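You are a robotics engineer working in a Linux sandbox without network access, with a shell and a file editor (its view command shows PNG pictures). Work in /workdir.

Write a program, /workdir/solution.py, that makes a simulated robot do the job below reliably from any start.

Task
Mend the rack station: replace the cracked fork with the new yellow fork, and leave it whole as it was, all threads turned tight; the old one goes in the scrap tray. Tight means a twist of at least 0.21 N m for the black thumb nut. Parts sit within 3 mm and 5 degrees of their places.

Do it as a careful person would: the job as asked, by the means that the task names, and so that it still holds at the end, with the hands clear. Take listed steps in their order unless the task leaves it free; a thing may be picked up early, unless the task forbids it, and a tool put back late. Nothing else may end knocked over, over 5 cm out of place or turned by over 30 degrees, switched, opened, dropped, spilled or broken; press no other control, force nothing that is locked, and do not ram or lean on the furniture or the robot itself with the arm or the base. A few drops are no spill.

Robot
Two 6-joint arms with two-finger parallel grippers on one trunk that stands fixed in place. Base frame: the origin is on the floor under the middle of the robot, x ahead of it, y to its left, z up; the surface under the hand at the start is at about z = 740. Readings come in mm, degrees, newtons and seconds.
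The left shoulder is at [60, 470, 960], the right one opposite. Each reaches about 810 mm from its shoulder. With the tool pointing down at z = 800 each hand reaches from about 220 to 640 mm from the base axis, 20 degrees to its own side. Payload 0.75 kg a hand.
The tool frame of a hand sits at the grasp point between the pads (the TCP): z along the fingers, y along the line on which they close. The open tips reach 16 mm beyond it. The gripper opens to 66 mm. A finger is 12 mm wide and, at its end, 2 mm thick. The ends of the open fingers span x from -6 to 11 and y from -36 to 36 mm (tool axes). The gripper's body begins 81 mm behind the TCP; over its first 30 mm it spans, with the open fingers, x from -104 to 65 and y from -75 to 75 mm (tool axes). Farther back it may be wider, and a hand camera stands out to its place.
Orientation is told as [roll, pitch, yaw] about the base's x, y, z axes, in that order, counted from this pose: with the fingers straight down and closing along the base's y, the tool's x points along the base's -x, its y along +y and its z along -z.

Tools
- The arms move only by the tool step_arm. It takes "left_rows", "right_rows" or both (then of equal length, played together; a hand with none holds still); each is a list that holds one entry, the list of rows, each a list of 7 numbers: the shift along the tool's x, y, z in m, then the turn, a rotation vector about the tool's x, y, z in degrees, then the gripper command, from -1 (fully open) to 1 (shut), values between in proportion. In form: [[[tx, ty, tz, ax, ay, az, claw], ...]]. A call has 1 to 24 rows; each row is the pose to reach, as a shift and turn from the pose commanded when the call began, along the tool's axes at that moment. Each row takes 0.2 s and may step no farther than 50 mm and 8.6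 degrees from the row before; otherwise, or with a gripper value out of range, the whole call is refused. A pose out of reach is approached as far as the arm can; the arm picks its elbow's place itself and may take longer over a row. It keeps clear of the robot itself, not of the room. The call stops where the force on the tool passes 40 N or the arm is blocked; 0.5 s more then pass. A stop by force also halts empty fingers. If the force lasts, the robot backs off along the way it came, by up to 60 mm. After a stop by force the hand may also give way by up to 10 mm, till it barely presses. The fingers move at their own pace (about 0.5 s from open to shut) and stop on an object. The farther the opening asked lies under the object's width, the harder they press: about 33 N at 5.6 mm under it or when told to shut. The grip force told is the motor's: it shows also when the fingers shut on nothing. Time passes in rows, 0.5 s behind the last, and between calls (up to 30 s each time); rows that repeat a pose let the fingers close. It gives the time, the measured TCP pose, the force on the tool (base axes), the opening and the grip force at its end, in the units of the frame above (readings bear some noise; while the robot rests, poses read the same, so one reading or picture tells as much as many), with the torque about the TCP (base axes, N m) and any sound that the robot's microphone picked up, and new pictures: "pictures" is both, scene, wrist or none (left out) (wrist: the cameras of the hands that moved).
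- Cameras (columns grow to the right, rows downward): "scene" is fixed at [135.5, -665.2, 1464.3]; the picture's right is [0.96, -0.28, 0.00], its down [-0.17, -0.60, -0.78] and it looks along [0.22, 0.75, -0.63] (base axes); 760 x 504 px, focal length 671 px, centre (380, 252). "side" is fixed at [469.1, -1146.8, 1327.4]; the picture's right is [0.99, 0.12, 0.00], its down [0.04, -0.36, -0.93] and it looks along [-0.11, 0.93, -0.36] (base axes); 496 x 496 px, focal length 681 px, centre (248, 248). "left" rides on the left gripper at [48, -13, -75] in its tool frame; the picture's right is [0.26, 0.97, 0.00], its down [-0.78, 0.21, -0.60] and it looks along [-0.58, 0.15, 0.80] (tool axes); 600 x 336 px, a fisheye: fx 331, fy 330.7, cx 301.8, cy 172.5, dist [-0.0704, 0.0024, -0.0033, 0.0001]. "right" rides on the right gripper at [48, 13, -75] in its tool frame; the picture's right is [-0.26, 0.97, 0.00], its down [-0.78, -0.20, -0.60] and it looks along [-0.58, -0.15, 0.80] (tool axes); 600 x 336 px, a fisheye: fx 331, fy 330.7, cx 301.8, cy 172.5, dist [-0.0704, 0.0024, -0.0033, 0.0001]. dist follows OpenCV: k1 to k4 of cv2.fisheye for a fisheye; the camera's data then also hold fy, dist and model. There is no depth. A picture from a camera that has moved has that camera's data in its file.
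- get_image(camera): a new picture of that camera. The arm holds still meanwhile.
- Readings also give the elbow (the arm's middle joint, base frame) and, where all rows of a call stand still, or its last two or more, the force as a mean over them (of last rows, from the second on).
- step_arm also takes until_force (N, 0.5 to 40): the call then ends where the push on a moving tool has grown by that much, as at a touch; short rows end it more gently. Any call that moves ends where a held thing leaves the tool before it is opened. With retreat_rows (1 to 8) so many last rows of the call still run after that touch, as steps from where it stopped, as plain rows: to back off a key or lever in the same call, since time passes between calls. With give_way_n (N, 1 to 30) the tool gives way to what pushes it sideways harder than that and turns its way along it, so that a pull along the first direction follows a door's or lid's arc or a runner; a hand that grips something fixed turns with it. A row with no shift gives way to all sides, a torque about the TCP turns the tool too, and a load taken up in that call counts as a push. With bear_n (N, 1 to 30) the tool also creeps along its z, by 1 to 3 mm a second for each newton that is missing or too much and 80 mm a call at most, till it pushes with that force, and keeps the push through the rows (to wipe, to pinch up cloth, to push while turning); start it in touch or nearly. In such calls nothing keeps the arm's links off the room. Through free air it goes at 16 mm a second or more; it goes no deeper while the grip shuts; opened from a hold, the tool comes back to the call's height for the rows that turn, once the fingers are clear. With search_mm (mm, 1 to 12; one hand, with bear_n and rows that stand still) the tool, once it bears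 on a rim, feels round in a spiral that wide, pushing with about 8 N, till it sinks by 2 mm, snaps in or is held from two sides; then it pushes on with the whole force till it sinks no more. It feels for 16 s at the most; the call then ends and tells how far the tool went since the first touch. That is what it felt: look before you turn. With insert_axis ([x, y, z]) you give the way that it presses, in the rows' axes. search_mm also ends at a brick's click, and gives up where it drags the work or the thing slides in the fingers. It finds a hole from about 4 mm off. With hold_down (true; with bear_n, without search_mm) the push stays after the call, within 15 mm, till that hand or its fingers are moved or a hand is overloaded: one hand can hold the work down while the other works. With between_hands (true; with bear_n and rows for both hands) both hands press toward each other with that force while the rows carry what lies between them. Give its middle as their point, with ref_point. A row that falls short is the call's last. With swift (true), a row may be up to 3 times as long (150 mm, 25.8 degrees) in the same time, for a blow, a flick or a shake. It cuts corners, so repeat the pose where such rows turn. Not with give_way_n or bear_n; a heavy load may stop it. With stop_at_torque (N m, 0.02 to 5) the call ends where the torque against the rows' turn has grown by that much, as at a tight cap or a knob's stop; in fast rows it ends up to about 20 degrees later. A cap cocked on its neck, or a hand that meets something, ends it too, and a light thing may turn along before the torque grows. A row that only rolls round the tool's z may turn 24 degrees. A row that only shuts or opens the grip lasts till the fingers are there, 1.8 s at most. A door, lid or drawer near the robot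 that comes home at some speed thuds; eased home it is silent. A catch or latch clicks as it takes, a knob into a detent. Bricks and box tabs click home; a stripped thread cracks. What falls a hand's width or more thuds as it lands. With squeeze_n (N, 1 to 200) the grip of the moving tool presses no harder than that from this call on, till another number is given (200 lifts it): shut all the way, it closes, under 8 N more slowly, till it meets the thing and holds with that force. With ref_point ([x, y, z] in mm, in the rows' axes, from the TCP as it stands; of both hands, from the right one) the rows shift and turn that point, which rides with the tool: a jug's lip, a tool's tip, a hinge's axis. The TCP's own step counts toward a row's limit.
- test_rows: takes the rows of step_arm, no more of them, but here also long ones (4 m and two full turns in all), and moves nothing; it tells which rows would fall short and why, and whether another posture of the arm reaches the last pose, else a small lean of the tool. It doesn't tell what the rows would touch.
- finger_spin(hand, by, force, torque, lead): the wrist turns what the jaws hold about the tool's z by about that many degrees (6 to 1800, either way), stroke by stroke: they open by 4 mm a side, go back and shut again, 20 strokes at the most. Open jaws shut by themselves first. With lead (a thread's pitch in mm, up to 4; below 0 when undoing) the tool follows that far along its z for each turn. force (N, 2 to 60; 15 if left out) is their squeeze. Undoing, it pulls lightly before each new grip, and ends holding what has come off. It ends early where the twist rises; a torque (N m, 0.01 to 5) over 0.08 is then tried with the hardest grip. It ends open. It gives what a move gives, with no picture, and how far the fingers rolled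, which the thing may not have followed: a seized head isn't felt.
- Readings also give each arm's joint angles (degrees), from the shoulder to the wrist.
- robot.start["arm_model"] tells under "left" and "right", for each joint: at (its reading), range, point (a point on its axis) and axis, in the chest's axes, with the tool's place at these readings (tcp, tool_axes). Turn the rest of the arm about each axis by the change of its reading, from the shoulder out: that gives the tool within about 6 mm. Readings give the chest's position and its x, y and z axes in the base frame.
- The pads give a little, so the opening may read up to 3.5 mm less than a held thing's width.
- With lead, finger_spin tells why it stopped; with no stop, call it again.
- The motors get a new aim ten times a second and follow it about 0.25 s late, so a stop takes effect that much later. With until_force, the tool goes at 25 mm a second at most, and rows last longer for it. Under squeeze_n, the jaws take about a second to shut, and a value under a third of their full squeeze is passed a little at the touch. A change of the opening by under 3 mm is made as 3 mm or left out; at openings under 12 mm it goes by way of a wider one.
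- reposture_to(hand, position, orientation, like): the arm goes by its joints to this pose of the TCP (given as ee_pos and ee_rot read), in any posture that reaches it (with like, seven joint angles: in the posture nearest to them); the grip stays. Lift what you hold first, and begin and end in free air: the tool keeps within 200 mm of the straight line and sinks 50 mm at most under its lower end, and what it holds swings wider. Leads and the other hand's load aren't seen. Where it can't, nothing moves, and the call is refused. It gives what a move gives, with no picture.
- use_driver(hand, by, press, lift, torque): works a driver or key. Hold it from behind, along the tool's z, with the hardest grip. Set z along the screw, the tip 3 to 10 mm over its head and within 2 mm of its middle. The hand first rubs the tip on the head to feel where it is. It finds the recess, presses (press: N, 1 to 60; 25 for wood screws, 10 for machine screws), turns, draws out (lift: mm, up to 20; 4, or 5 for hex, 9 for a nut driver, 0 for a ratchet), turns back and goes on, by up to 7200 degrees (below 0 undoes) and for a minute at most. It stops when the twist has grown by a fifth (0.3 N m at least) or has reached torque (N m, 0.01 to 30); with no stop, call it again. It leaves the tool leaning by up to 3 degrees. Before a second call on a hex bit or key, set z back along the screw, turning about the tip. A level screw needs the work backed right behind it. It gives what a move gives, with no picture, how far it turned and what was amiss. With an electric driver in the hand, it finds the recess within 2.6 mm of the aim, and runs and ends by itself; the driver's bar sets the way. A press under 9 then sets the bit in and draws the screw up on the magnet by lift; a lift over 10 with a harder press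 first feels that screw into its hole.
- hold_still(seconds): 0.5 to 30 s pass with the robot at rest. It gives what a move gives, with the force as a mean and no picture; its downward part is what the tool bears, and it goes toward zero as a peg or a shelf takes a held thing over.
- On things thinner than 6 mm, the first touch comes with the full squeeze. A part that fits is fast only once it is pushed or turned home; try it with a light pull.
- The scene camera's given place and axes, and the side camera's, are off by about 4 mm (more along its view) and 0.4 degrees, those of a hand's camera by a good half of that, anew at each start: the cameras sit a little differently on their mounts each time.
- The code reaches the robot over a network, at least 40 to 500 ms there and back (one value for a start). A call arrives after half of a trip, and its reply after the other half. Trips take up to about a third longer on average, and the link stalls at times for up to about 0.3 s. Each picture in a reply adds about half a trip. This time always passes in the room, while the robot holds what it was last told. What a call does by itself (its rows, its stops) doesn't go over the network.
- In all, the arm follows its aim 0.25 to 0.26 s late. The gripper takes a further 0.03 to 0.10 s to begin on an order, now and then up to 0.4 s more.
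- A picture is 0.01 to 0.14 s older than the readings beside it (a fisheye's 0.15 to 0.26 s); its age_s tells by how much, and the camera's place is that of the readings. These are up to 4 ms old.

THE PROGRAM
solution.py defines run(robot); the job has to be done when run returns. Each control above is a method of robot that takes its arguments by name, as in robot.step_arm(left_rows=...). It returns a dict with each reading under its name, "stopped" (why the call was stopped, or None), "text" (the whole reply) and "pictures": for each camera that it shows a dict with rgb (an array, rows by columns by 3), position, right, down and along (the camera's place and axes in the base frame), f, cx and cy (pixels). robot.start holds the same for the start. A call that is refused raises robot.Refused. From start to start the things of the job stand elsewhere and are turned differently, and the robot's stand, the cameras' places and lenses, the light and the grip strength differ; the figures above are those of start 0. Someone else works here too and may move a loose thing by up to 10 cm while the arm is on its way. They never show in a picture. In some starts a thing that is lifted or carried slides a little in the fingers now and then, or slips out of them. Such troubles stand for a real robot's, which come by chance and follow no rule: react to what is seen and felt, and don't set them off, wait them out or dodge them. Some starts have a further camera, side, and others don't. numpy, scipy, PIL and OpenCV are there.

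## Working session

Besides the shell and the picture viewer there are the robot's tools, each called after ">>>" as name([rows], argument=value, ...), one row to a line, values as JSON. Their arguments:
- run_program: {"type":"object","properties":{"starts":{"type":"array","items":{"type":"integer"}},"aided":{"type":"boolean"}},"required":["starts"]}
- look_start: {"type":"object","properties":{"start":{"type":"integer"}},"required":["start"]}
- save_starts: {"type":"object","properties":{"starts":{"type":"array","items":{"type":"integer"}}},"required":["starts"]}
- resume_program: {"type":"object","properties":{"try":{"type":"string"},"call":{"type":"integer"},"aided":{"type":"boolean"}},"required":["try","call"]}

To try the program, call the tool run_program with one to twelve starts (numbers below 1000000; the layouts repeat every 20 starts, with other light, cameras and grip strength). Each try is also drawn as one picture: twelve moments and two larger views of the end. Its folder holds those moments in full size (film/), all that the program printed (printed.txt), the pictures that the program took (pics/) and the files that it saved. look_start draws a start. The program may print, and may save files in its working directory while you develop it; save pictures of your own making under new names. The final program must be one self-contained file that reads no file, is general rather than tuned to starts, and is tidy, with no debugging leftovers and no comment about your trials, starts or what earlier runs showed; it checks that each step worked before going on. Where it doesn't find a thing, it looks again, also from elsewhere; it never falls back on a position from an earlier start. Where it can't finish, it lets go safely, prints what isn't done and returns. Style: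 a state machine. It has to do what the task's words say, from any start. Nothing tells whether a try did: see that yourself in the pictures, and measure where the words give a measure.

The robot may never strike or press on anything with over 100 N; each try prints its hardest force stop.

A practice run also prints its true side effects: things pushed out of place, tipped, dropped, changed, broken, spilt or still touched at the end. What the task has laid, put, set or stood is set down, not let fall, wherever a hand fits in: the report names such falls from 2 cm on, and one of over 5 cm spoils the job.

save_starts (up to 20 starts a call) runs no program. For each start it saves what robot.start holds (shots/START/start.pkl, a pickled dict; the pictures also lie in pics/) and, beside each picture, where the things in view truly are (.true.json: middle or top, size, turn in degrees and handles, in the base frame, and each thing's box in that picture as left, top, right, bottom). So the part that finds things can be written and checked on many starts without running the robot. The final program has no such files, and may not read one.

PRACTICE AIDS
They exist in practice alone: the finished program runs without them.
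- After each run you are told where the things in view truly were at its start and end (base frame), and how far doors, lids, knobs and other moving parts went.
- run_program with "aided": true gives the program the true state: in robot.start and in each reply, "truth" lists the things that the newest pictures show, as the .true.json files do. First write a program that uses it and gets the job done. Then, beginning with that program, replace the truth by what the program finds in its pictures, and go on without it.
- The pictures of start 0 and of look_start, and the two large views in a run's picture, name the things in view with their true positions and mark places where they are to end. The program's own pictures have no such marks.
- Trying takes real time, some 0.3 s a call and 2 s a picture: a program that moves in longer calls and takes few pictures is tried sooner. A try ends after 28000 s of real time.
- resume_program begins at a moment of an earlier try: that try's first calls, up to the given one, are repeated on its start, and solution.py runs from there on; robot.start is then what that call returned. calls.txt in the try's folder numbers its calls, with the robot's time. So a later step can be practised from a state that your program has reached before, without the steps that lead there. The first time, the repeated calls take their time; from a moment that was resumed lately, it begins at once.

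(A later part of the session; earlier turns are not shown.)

```bash
cd /workdir && cat dev/p65_kit.py dev/p7_plan.py
```

```text
# --------------------------------------------------------------------------
# The loose parts
# --------------------------------------------------------------------------

Place = Enum("Place", "SEAT TABLE TRAY HAND ASTRAY LOST")


class Setback(Exception):
    """A step has not worked out."""


class DeadEnd(Setback):
    """A step has failed in a way that another try will hardly mend."""


@dataclass(eq=False)
class Part:
    """A loose thing: what is known of its kind, and where it is believed to be."""
    name: str
    shape: Shape
    period: int = 360           # the turn after which it looks the same; zero if it is round
    tint: tuple = None
    seat: np.ndarray = None     # its pose in the station's frame
    lead: float = 0.0           # the height over its seat at which it meets its pins or studs
    rest: float = 0.0           # the height over its seat at which it lies until it is screwed down
    width: float = 0.0
    opening: float = FULL_GAP
    grips: list = ()            # poses of the tool in its frame, the better ones first
    pinches: list = ()          # more of them, for when it has gone astray
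    lies: tuple = (0,)          # the tips at which it may come to lie after a fall, the likelier ones first
    lays: tuple = (0,)          # the tips at which it may be laid down, each a step farther from upright
    sames: list = ()            # its own turns that cannot be told apart
    twins: list = ()            # its own turns that only a close look tells apart
    place: Place = Place.LOST
    at: np.ndarray = None
    tight: bool = True
    run_down: bool = True
    failures: int = 0

    @property
    def cloud(self):
        return self.shape.points[::3]

    @property
    def group(self):
        return [(self.shape, pose())]

    @property
    def top(self):
        return self.shape.points[:, 2].max()

    @property
    def lift(self):
        """How far it must rise from its seat to come free."""
        return self.lead + 8

    def middle(self, at=None):
        return carry(self.at if at is None else at, self.shape.middle)

    def width_in(self, grip):
        return self.top if abs(grip[2, 1]) > 0.7 else self.width

    def alike(self, at):
        """Of the poses that look the same as this one: the one most like its last, if possible top side up."""
        last = pose() if self.at is None else self.at
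        poses = [at] + [at @ same for same in self.sames]
        return max(poses, key=lambda at: 3 * at[2, 2] + np.sum(at[:3, :3] * last[:3, :3]))


def flipped(height):
    """Upside down in the room between zero and this height."""
    return raised(tipped(180), height)


def fork_part(name, shape, tint):
    grips = [hand_at(-18, 0, 20, 0, 20), hand_at(-22, 0, 18.5, 180, -18), hand_at(-28, 0, 19, 0),
             hand_at(-30, 0, 19, 180), hand_at(-16, 0, 20, 0, 32), hand_at(-20, 0, 20, 180, 20),
             hand_at(-20, 0, 18.5, 0, -18)]
    grips += [pinch_at(x, 0, 5.3, yaw, lean) for x, lean, yaw in product((-24, -42), (10, -8), (0, 180))]
    pinches = [pinch_at(x, 0, 6.5, yaw, lean) for x, yaw, lean in product((-20, -45, 10), (0, 180), range(0, 360, 10))]
    return Part(name, shape, tint=tint, seat=pose((0, 0, BLOCK_TOP)), lead=PIN_TOP - BLOCK_TOP, width=55.0,
                grips=grips, pinches=pinches, lies=(0, 90, 180, 35, -35, 140, -140), lays=(0, 90, 180),
                twins=[flipped(12) @ rolled(180)])


def bar_part():
    grips = [pinch_at(0, 5 * side, 6.3, -90 * side, lean) for lean, side in product((0, 14, 28, -12), (1, -1))]
    pinches = [inv(BAR.lying(tip)) @ pinch_at(0, y, 13 if tip else 6.3, yaw, lean)
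               for tip, y, yaw, lean in product((0, 90, -90), (0, 20, -20, 38, -38), (90, -90), (0, 20, -20, 40))]
    return Part("the clamp bar", BAR, 180, seat=pose((0, 0, BAR_SEAT)), lead=STUD_TOP - BAR_SEAT, width=23.6,
                opening=40.0, grips=grips, pinches=pinches, lies=(0, 90), lays=(0, 50, -50),
                sames=[rolled(180), flipped(12), flipped(12) @ rolled(180)])


def nut_part(name, side):
    grips = [pinch_at(0, 0, 12, way * yaw, lean) for yaw, lean, way in product((50, 20, 80), (0, 24), (1, -1))]
    pinches = [pinch_at(0, 0, z, yaw, lean) for z, yaw, lean in product((12, 10), (0, 180), range(0, 360, 6))]
    return Part(name, NUT, 0, seat=pose((0, side * STUD_Y, NUT_SEAT)), lead=STUD_TOP - NUT_SEAT, rest=8.0, width=28.6,
                opening=44.0, grips=grips, pinches=pinches, lies=(0, 90, 180, 42), lays=(0, 15, 95, 180),
                twins=[flipped(26.1)])


def holder_part():
    grips = [pinch_at(0, 0, 62.5, way * yaw, lean) for yaw, lean, way in product((60, 30, 90, 0, 135), (0, 20), (1, -1))]
    pinches = [pinch_at(0, 0, 65, yaw, way * lean)
               for yaw, lean, way in product(range(0, 360, 15), range(30, 80, 8), (1, -1))]
    return Part("the tool holder", HOLDER, 180, seat=pose((SLOT_X, 0, HOLDER_SEAT)), width=29.5, grips=grips,
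                pinches=pinches, lies=(0, 90, 105), sames=[rolled(180)],
                twins=[rolled(angle) for angle in range(15, 180, 15)])


class Kit:
    """All loose things of the job."""

    def __init__(self):
        self.tray = Part("the scrap tray", TRAY, 180, RED, sames=[rolled(180)])
        self.old_fork = fork_part("the cracked fork", OLD_FORK, OCHRE)
        self.new_fork = fork_part("the yellow fork", NEW_FORK, YELLOW)
        self.bar = bar_part()
        self.nuts = [nut_part("the right nut", -1), nut_part("the left nut", 1)]
        self.holder = holder_part()
        self.all = [self.old_fork, self.new_fork, self.bar, *self.nuts, self.holder, self.tray]

    def those(self, *places):
        return [part for part in self.all if part.place in places]

    def things(self, *but):
        return [(part.shape, part.at) for part in self.those(Place.SEAT, Place.TABLE, Place.TRAY, Place.ASTRAY)
                if part not in but]

    def undone(self):
        """The parts that are not where they belong, each with its goal, in the order of the work."""
        goals = [(part, Place.SEAT) for part in (self.new_fork, self.bar, *self.nuts[::-1], self.holder)]
        return [(part, goal) for part, goal in [(self.old_fork, Place.TRAY), *goals] if part.place is not goal]

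    def nut_to_turn(self):
        """Over the new fork and the bar: a nut that only lies on its stud, else the higher loose one if both are on."""
        if not self.new_fork.place is self.bar.place is Place.SEAT:
            return None
        loose = [nut for nut in self.nuts if nut.place is Place.SEAT and not nut.tight]
        if not all(nut.place is Place.SEAT for nut in self.nuts):
            loose = [nut for nut in loose if not nut.run_down]
        return max(loose, key=lambda nut: nut.at[2, 3], default=None)

    def need(self):
        """The part that has to move next and its goal, or None. What covers an empty seat has to come off first."""
        covers = []
        if self.new_fork.place is not Place.SEAT:
            covers = [self.holder, *self.nuts, self.bar]
        elif self.bar.place is not Place.SEAT:
            covers = self.nuts
        needs = [(part, Place.TABLE) for part in covers if part.place is Place.SEAT] + self.undone()
        return needs[0] if needs else None


# --------------------------------------------------------------------------
# The choice of arm, grip and place for each move
# --------------------------------------------------------------------------

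BETWEEN_ARMS = pose((320, 0, TABLE_Z))
EASY_REACH = 550.0
SPINNING_GRIP = hand_at(0, 0, 25, 0)
ALL_TURNS = sorted(range(-165, 181, 15), key=abs)
RIGHTS_ITSELF = 55


@dataclass
class Move:
    """One part's way from its start to a target; grip is the tool's pose in the part's frame."""
    part: Part
    arm: Arm
    grip: np.ndarray
    opening: float
    start: np.ndarray
    goal: Place
    target: np.ndarray
    lay: float = None           # for a part that has gone astray, the tip at which it is laid down

    @property
    def width(self):
        return self.part.width_in(self.grip)


def headroom(tool, gap):
    """How well a hand stays off the table; a millimetre at its fingers counts as ten at its body."""
    body, tips = (np.min(points @ tool[2, :3]) + tool[2, 3] - TABLE_Z for points in (HAND_BODY, finger_points(gap)))
    return min(body, 10 * tips)


class Planner:
    """Finds a way for one part among all the others. Variants and repeated failures shuffle the choices."""

    def __init__(self, part, kit, arms, station, ground, variant=0):
        self.part, self.kit, self.arms, self.station, self.variant = part, kit, arms, station, variant
        self.relief = Relief(ground, [(BASE, station)] + kit.things(part))
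        self.seat = station @ part.seat
        self.unease = min(max(part.failures - 1, 0), 3)
        self.extra = 0

    def dice(self, count):
        return np.random.default_rng([self.variant, self.kit.all.index(self.part), self.part.failures]).normal(size=count)

    def ranked(self, choices, costs, shuffle):
        """The choices by rising cost, each cost off by chance by about shuffle."""
        return [choices[k] for k in np.argsort(costs + shuffle * self.dice(len(choices)), kind="stable")]

    def opening(self, grip):
        """How wide the fingers go around the part: barely so where there is little room."""
        part = self.part
        return part.width_in(grip) + (part.opening - part.width if self.extra >= 0 or part.place is Place.SEAT else 8)

    def can(self, arm, at, grip, lift=12.0):
        """Whether the arm can hold the part so at this pose, and lift it."""
        tool = at @ grip
        return (arm.chain.stretch(tool) < WRIST_REACH + 25 and self.relief.admits(tool, self.opening(grip), self.extra)
                and arm.reaches(tool, lift))

    def holds(self):
        """Each arm with each grip, the better ones first: an arm near its full stretch is unsteady."""
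        def stretch(arm, grip):
            return arm.chain.stretch(self.seat @ grip)

        if self.part.shape is NUT and self.part.place is Place.SEAT:
            arm = min(self.arms, key=lambda arm: stretch(arm, SPINNING_GRIP))
            facing = np.sign(self.seat[1, 3] - arm.chain.shoulder[1])
            tools = [self.seat @ rolled(facing * yaw) @ SPINNING_GRIP for yaw in (50, 20, 80)]
            return [(arm, inv(self.seat) @ arm.within_reach(tool, self.part.lift)) for tool in tools]
        holds = [(arm, grip) for grip in self.part.grips for arm in self.arms]
        stretches = np.array([stretch(*hold) for hold in holds])
        costs = np.arange(len(holds)) // 2 / 4 + np.maximum(stretches - EASY_REACH, 0) / 15 + stretches / 1000
        return self.ranked(holds, costs, self.unease)

    def starts(self, at, holds, seated=False):
        """The holds that can take the part at this pose, each with that pose as a round part is turned for it."""
        poses = [at] if self.part.period or seated else [at @ rolled(angle) for angle in ALL_TURNS]
        poses.sort(key=lambda at: round(abs(at[2, 1]), 1))
        for arm, grip in holds:
            for at in poses:
                if self.can(arm, at, grip, self.part.lift if seated else 12.0):
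                    yield arm, grip, at
                    break

    def targets(self, goal, tip):
        """The poses that the part may be put in, tipped by so much, the better ones first."""
        part = self.part
        if goal is Place.SEAT:
            return [self.seat]
        if goal is Place.TRAY:
            spots, margin = carry(self.kit.tray.at, sheet(-36, 36, -16, 16, TRAY_FLOOR, 9)), 8
            spots = self.ranked(spots, np.linalg.norm(spots - self.kit.tray.at[:3, 3], axis=1), 10 * self.unease)
        else:
            spots, margin = self.free_spots(), 16 + self.extra
        heading = np.degrees(np.arctan2(-part.at[0, 1], part.at[1, 1]))
        turns = ALL_TURNS[:1 if part.shape is HOLDER and part.place is Place.SEAT else None]
        turned = [rolled(heading + angle) @ part.shape.lying(tip) for angle in turns]
        clouds = [carry(at, part.cloud) for at in turned]
        return (pose(spot) @ at for spot in spots for at, cloud in zip(turned, clouds)
                if self.relief.room(cloud + spot, margin) > -0.5)

    def free_spots(self):
        """Bare spots around the station: near it for low parts, away from all work for the tall holder."""
        x, y = self.station[:2, 3]
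        spots = grid(x - 210, x + 31, y - 285, y + 271, 15)

        def away(at):
            return np.linalg.norm(spots - at[:3, 3], axis=1)

        if self.part.shape is HOLDER:
            work = [self.station, self.kit.tray.at, pose(self.kit.new_fork.middle())]
            costs = -np.min([away(at) for at in work], axis=0) - 0.5 * away(BETWEEN_ARMS)
        elif self.part.shape in (OLD_FORK, NEW_FORK):
            costs = away(BETWEEN_ARMS)
        else:
            costs = away(self.seat) + 2 * np.maximum(170 - away(BETWEEN_ARMS), 0)
        needed = (self.kit.need() or [self.part])[0]
        if needed is not self.part and needed.place is not Place.SEAT:
            costs += 4 * np.maximum(170 - away(pose(needed.middle())), 0)
        return [spot for spot in self.ranked(spots, costs, 25 * (self.variant + self.unease))
                if self.relief.room(spot[None], 44 if self.part.shape is HOLDER else 30) > -0.5]

    def ends(self, goal, holds, tip=0):
        """Each target with each of the holds that can bring the part there."""
        for target in self.targets(goal, tip) if holds else ():
            for hold in holds:
                if self.can(hold[0], target, hold[1], self.part.lift if goal is Place.SEAT else 12.0):
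                    yield hold, target

    def fetch(self, goal):
        """The move that brings the part to the goal, or to a spot on the table from where another hold can."""
        part, holds, seated = self.part, self.holds(), self.part.place is Place.SEAT
        for relay, self.extra in ((False, 10), (False, 0), (True, 10), (True, 0), (False, -4), (True, -4)):
            starts = list(self.starts(self.seat if seated else part.at, holds, seated))
            later = [hold for hold in holds if relay and any(self.ends(goal, [hold]))]
            if relay and not later:
                continue
            for (arm, grip, at), target in self.ends(Place.TABLE if relay else goal, starts):
                if not relay or any(self.starts(target, later)):
                    return Move(part, arm, grip, self.opening(grip), at, Place.TABLE if relay else goal, target)
        return None

    def tipping_holds(self, at, tip):
        """The holds that keep the hand off the table at this pose and at that tip, the roomier ones first."""
        part = self.part
        lie, grips = raised(part.shape.lying(tip), TABLE_Z), part.grips + part.pinches
        poses = [at] if part.period else [at @ rolled(angle) for angle in ALL_TURNS]
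        rooms = np.array([min(headroom(lie @ grip, gap), max(headroom(at @ grip, gap) for at in poses))
                          for grip, gap in ((grip, part.width_in(grip) + 10) for grip in grips)])
        choices = self.ranked(list(zip(grips, rooms)), -rooms, 5 * self.unease)
        return [(arm, grip) for grip, room in choices if room > 4 for arm in self.arms]

    def righting(self):
        """The move that lays a part that has gone astray where the next can take it: upright, else a step nearer that."""
        part = self.part
        aims = [(Place.TRAY, tip, 0) for tip in (0, 180) if part.shape is OLD_FORK]
        aims += [(Place.TABLE, tip, nearer) for tip, nearer in zip(part.lays, (0, *part.lays))]
        for goal, tip, nearer in aims:
            holds, lie = self.tipping_holds(part.at, tip), part.shape.lying(tip)
            if tip > RIGHTS_ITSELF:
                settling, later = pose(), self.tipping_holds(raised(lie, TABLE_Z), nearer)[:12]
            else:
                settling, later = inv(lie) @ part.shape.lying(0), self.holds()
            for self.extra in (10, 0, -4):
                starts = list(islice(self.starts(part.at, holds), 12))
                for (arm, grip, at), target in islice(self.ends(goal, starts, tip), 0, 2500, 5):
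                    if goal is Place.TRAY or any(self.starts(target @ settling, later)):
                        return Move(part, arm, grip, self.opening(grip), at, goal, target, tip)
        return None

    def put_away(self, move, grip):
        """The target for the part as it is held: the move's own, if that will do."""
        wished, self.extra = move.target, -4
        grip = inv(wished) @ raised(wished @ grip, 4)
        if self.relief.room(carry(wished, self.part.cloud), 6) > -0.5:
            for _, _, target in self.starts(wished, [(move.arm, grip)]):
                return target
        for self.extra in (10, 0, -4):
            for _, target in self.ends(move.goal, [(move.arm, grip)], move.lay or 0):
                return target
        raise Setback(f"there is no room for {self.part.name}")


def rehearse(kit, arms, station, ground, variant, first=None):
    """Plays the rest of the job through in thought, after a first need if given: the moves, and whether they end it."""
    states = [(part.place, part.at) for part in kit.all]
    moves, need = [], first or kit.need()
    while need and len(moves) < 16:
        part, goal = need
        planner = Planner(part, kit, arms, station, ground, variant)
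        move = None if part.place is Place.ASTRAY else planner.fetch(goal)
        if move is None and part.place is not Place.SEAT and part.at is states[kit.all.index(part)][1]:
            move = planner.righting()
        if move is None:
            break
        moves.append(move)
        part.place = move.goal
        part.at = upright(*move.target[:2, 3], TABLE_Z, yaw_of(move.target)) if move.lay else move.target
        need = kit.need()
    for part, (place, at) in zip(kit.all, states):
        part.place, part.at = place, at
    return moves, need is None


def next_move(kit, arms, station, ground):
    """The move that rights the topmost stray part; else the first of a way that ends the job, or gets farthest."""
    for part in sorted(kit.those(Place.ASTRAY), key=lambda part: -part.middle()[2]):
        move = Planner(part, kit, arms, station, ground).righting()
        if move:
            return move
    nut = kit.nut_to_turn()
    first = (nut, Place.SEAT) if nut else None
    parked = [part for part in kit.those(Place.TABLE)[::-1] if part is not kit.tray]
    trials = [(variant, first) for variant in range(6)]
    trials += [(variant, (part, Place.TABLE)) for variant in (0, 1, 3) for part in parked]
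    best = []
    for variant, opening in trials:
        moves, whole = rehearse(kit, arms, station, ground, variant, opening)
        if whole:
            return moves[0]
        if opening == first and len(moves) > len(best):
            best = moves
    if not best:
        raise DeadEnd(f"no hand can move {(first or kit.need())[0].name}")
    return best[0]
```

```bash
cd /workdir && cat dev/p75_find.py dev/p6_room.py
```

```text
# --------------------------------------------------------------------------
# The search for a part that has fallen or been moved
# --------------------------------------------------------------------------

ROUGH = spread(5, 5, 1.5, 1, 1, 6)
FLAT = spread(3, 3, 0.5, 0.5, 0.5, 5)
TWIN = spread(1, 1, 1, 2, 2, 5)
SIGHT_DOUBT = spread(1.2, 1.2, 1.2, 0.5, 0.5, 0.5)
PLACE_DOUBT = spread(2.5, 2.5, 1.5, 0.6, 0.6, 1.5)


def mark_belies(view, at, others):
    """How far a picture speaks against a nut's being this way up: its top face alone bears a white stroke."""
    facing = -unit(at[:3, 3]) @ at[:3, 2]
    points = carry(at, np.concatenate([ring(radius, 19 if facing > 0 else 7.1, count=60) for radius in (8.5, 10, 11.5)]))
    pixels = view.project(points)
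    shown = (view.inside(pixels) & unhidden(points, others + view.blockers)).reshape(3, -1).all(0)
    if abs(facing) < 0.3 or shown.mean() < 0.5 or np.linalg.norm(at[:3, 3]) > 0.9 * view.focus[0]:
        return 0.0
    light = sample(view.planes[..., 0], pixels.reshape(3, -1, 2))[:, shown]
    marked = np.median(light, axis=0).max() > 1.4 * np.median(light) + 30
    if marked:
        return float(facing < 0)
    return float(facing > 0) * shown.mean() ** 4


class Finder:
    """Fits one part, however it lies, to sights: pictures, each with its camera's pose."""

    def __init__(self, part, kit, station):
        self.part, self.kit, self.station = part, kit, station
        self.others = [(BASE, station)] + kit.things(part)
        self.heights = widened(tops(self.others), 4)
        self.seat = station @ part.seat

    def judge(self, at, sights, doubt):
        """Draws the part from this pose on to its edges in each sight in turn. Gives the mean score and the pose."""
        centring = pose(self.part.shape.middle)
        group, at = [(self.part.shape, inv(centring))], at @ centring
        found = expected = 0
        for view, camera in sights:
            back, others = inv(camera), seen_from(camera, self.others)
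            fit = locate(view, group, back @ at, turned_doubt(doubt + SIGHT_DOUBT, back), others, tries=2)
            at, doubt = camera @ fit.at, turned_doubt(fit.doubt, camera)
            if self.part.shape is NUT:
                fit.score -= 0.25 * mark_belies(view, fit.at @ inv(centring), others)
            found, expected = found + fit.score * fit.count, expected + fit.count + min(fit.count, 10)
        return found / max(expected, 40), at @ inv(centring)

    def guesses(self, sight, spots, tips, count):
        """Likely poses, lying at these tips, on the table at these spots or on what stands there."""
        part, heights = self.part, self.heights[tuple(cells(spots).T)]
        spots = np.r_[spots, np.c_[spots[:, :2], heights][heights > 0]]
        for tip in tips:
            lie = part.shape.lying(tip)
            span = 360 if tip % 180 and part.shape is not BAR else part.period or 1
            yaws = range(0, span, 12 if part.period else 30)
            for at in scan(*sight, [(part.shape, lie)], spots, yaws, self.others, part.tint, count):
                yield at @ lie

    def is_free(self, at):
        """Whether the part has room there."""
        middle, cloud = self.part.middle(at), carry(at, self.part.cloud)
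        return cloud[:, 2].min() > TABLE_Z - 6 and not any(
            np.linalg.norm(carry(place, shape.middle) - middle) < 11 or shape.holds(carry(inv(place), cloud), 4.5)
            for shape, place in self.others)

    def hint(self, sights, last, tried):
        """The likeliest pose, if any, that the newest sight suggests, away from the spots that were tried."""
        part = self.part
        x, y = self.station[:2, 3]
        spots = grid(max(x - 260, STAND_FRONT), x + 130, y - 420, y + 320, 4)
        best, best_score = None, 0.5
        for at in (last, raised(self.seat, part.rest), *self.guesses(sights[-1], spots, part.lies[:2], 3)):
            score, at = self.judge(at, sights[-1:], ROUGH)
            if score > best_score and self.is_free(at) and all(np.linalg.norm(part.middle(at) - s) > 30 for s in tried):
                score = (score + self.judge(at, sights[::-1][:4], FLAT)[0]) / 2
                score -= np.linalg.norm((part.middle(at) - part.middle(last))[:2]) / 2000
                if score > best_score:
                    best, best_score = at, score
        return best

    def identify(self, hint, sights):
        """The best score and pose near a hinted one. A pose that lies flat is preferred to one that leans."""
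        part = self.part
        x, y, _ = part.middle(hint)
        spots = grid(x - 30, x + 31, y - 30, y + 31, 3)
        loose = spread(*[max(4, 0.07 * np.ptp(part.cloud, axis=0).max())] * 3, 9, 9, 5)

        def near(at):
            return np.linalg.norm(part.middle(at)[:2] - (x, y)) < 50

        def ranked(fits):
            return sorted((fit for fit in fits if near(fit[1]) and self.is_free(fit[1])), key=lambda fit: -fit[0])

        def leaning(at, order):
            score, at = self.judge(self.judge(at, order, loose)[1], sights, FLAT)
            return score - 0.04, at, order

        starts = [(at, sights) for at in (hint, self.seat, raised(self.seat, part.rest))]
        for k, sight in enumerate(sights):
            guesses = self.guesses(sight, spots, part.lies, 6 if part.shape is BAR else 2)
            starts += [(at, sights[k:] + sights[:k]) for at in guesses]
        fits = ranked((*self.judge(at, order, FLAT), order) for at, order in starts if near(at))
        fits = ranked(fits + [leaning(at, order) for _, at, order in fits[:8]])
        if not fits:
            return 0.0, hint
        return ranked(fits + [self.judge(fits[0][1] @ twin, sights, TWIN) for twin in part.twins])[0][:2]

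    def note(self, at):
        """Takes it that the part is at this pose: on its seat, in the tray, upright on the table, or astray."""
        part = self.part
        at = part.alike(at)
        off, slack = between(self.seat, at), 2.5 if part.shape is HOLDER else 4.5
        level = at[2, 2] > np.cos(np.radians(8))
        in_tray = np.all(np.abs(carry(inv(self.kit.tray.at) @ at, part.cloud)[:, :2]) < (92, 62))
        part.tight = part.shape is not NUT
        if (level and np.linalg.norm(off[:2]) < slack and -6 < off[2] < part.rest + 3
                and (not part.period or abs(off[5]) < 1.5 * slack)):
            part.run_down = off[2] < 2.5
            part.place, part.at = Place.SEAT, raised(self.seat, min(off[2], part.rest) if abs(off[2]) > 2.5 else 0)
        elif in_tray:
            part.place, part.at = Place.TRAY if part.shape is OLD_FORK else Place.ASTRAY, at
        elif level and abs(at[2, 3] - TABLE_Z) < 2.5:
            part.place, part.at = Place.TABLE, upright(*at[:2, 3], TABLE_Z, yaw_of(at))
        else:
            part.place, part.at = Place.ASTRAY, at


# --------------------------------------------------------------------------
# The room that is left on the table
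# --------------------------------------------------------------------------

CELL = 2.0
CELLS = grid(0, 900, -700, 700, CELL).reshape(450, 700, 3)
STAND_FRONT, STAND_TOP, STAND_BERTH = 180.0, 837.0, 66.0
CLUTTER_HEIGHT = 45.0
LEAFLET_HEIGHT, LEAFLET_SLOPE = 270.0, 1.4
UNSEEN_GROUND = np.full(CELLS.shape[:2], TABLE_Z + 200, np.float32)


def cells(points):
    index = np.round((points[..., :2] - CELLS[0, 0, :2]) / CELL).astype(int)
    return np.clip(index, 0, np.array(CELLS.shape[:2]) - 1)


def widened(image, margin):
    size = 2 * int(round(margin / CELL)) + 1
    return cv2.dilate(image, cv2.getStructuringElement(cv2.MORPH_ELLIPSE, (size, size)))


def tops(things):
    """The height of the things over each cell, zero where there are none."""
    heights = np.zeros(CELLS.shape[:2], np.float32)
    for corners in sorted((carry(at, hull) for shape, at in things for hull in shape.hulls), key=lambda c: c[:, 2].max()):
        cv2.fillConvexPoly(heights, cv2.convexHull(cells(corners)[:, ::-1].astype(np.int32)), float(corners[:, 2].max()))
    return heights


def bare_vote(view, camera, things):
    """For each cell: 1 where it shows as the plain top that the things stand on, -1 where not, 0 where it is hidden."""
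    local = carry(inv(camera), CELLS)
    pixels = view.project(local)
    shown = view.inside(pixels) & (local[..., 2] > 0)
    shown[shown] = np.isinf(trace(seen_from(camera, things) + view.blockers, unit(local[shown]))[0])
    plain = shown & (sample(np.linalg.norm(np.dstack(view.gradients(1.5)), axis=2) / (view.light + 30), pixels) < 1.2)
    taken = tops(things)
    seeds = plain & (widened(taken, 45) > 0) & (widened(taken, 15) == 0)
    if seeds.sum() < 200:
        return np.zeros(shown.shape)
    colours = sample(cv2.GaussianBlur(view.planes, (0, 0), 1.5), pixels)
    usual = np.median(colours[seeds], axis=0)
    plain &= np.all(np.abs(colours - usual) < usual[0] * np.array([0.35, 0.09, 0.07]), axis=2)
    return shown * (2.0 * joined(plain, seeds) - 1)


def joined(region, seeds):
    """The pieces of the region that hold a fair share of the seeds."""
    labels = cv2.connectedComponents(cv2.erode(region.astype(np.uint8), np.ones((3, 3))), connectivity=4)[1]
    votes = np.bincount(labels[seeds], minlength=labels.max() + 1)
    votes[0] = 0
    return widened((votes[labels] > 0.04 * seeds.sum()).astype(np.uint8), 4) > 0


def ground_heights(sights, things, station):
    """Heights to keep above: the table where it is bare, the leaflet behind the station, clutter elsewhere."""
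    votes = np.array([bare_vote(view, camera, things) for view, camera in sights])
    under = widened(tops(things), 24) > 0
    bare = joined(under | (votes.max(0) > 0) & (votes.sum(0) >= 0), under)
    pieces, sizes = cv2.connectedComponentsWithStats((~bare).astype(np.uint8))[1:3]
    bare |= sizes[pieces, cv2.CC_STAT_AREA] < 150
    inward = CELL * cv2.distanceTransform((~bare).astype(np.uint8), cv2.DIST_L2, 5)
    behind = carry(inv(station), CELLS)[..., 0] > 40
    heights = TABLE_Z + ~bare * np.minimum(6 + LEAFLET_SLOPE * inward, np.where(behind, LEAFLET_HEIGHT, CLUTTER_HEIGHT))
    heights[CELLS[..., 0] < STAND_FRONT] = STAND_TOP
    return heights.astype(np.float32)


def sheet(x0, x1, y0, y1, z, step):
    x, y = np.meshgrid(*(np.linspace(a, b, int((b - a) / step) + 2) for a, b in ((x0, x1), (y0, y1))))
    return np.c_[x.ravel(), y.ravel(), np.full(x.size, z)]


HAND_BODY = np.r_[sheet(-33, 33, -78, 78, -78, 14), sheet(40, 68, -28, 28, -72, 14), sheet(-126, -45, -28, 28, -83, 14)]
FINGER = np.concatenate([sheet(np.interp(-z, (-16, 16, 67), (-3, -12, -31)), np.interp(-z, (-16, 16, 67), (10, 15, 26)),
                               0, np.interp(-z, (-16, 16, 67), (2, 15, 33)), z, 7)
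                         for z in (16, 8, 0, -8, -16, -26, -36, -50, -67)])


def finger_points(gap):
    points = FINGER + (0, gap / 2, 0)
    return np.r_[points, points * (1, -1, 1)]


class Relief:
    """The heights of everything on the table, to test hands and their loads against."""

    def __init__(self, ground, things):
        self.heights = {0: np.maximum(ground, tops(things))}

    def room(self, points, margin):
        """How far the points stay above everything within the margin around them."""
        if margin not in self.heights:
            self.heights[margin] = widened(self.heights[0], margin)
        index = cells(points)
        return float(np.min(points[:, 2] - self.heights[margin][index[:, 0], index[:, 1]]))

    def admits(self, tool, gap, extra=0):
        """Whether a hand fits in at this pose, with some extra margin for its body."""
        return ((extra < 0 or tool[0, 3] > STAND_FRONT + STAND_BERTH)
                and self.room(carry(tool, HAND_BODY), 8 + extra) > 6 + extra / 2
                and self.room(carry(tool, finger_points(gap)), 4 if extra >= 0 else 2) > 0)
```

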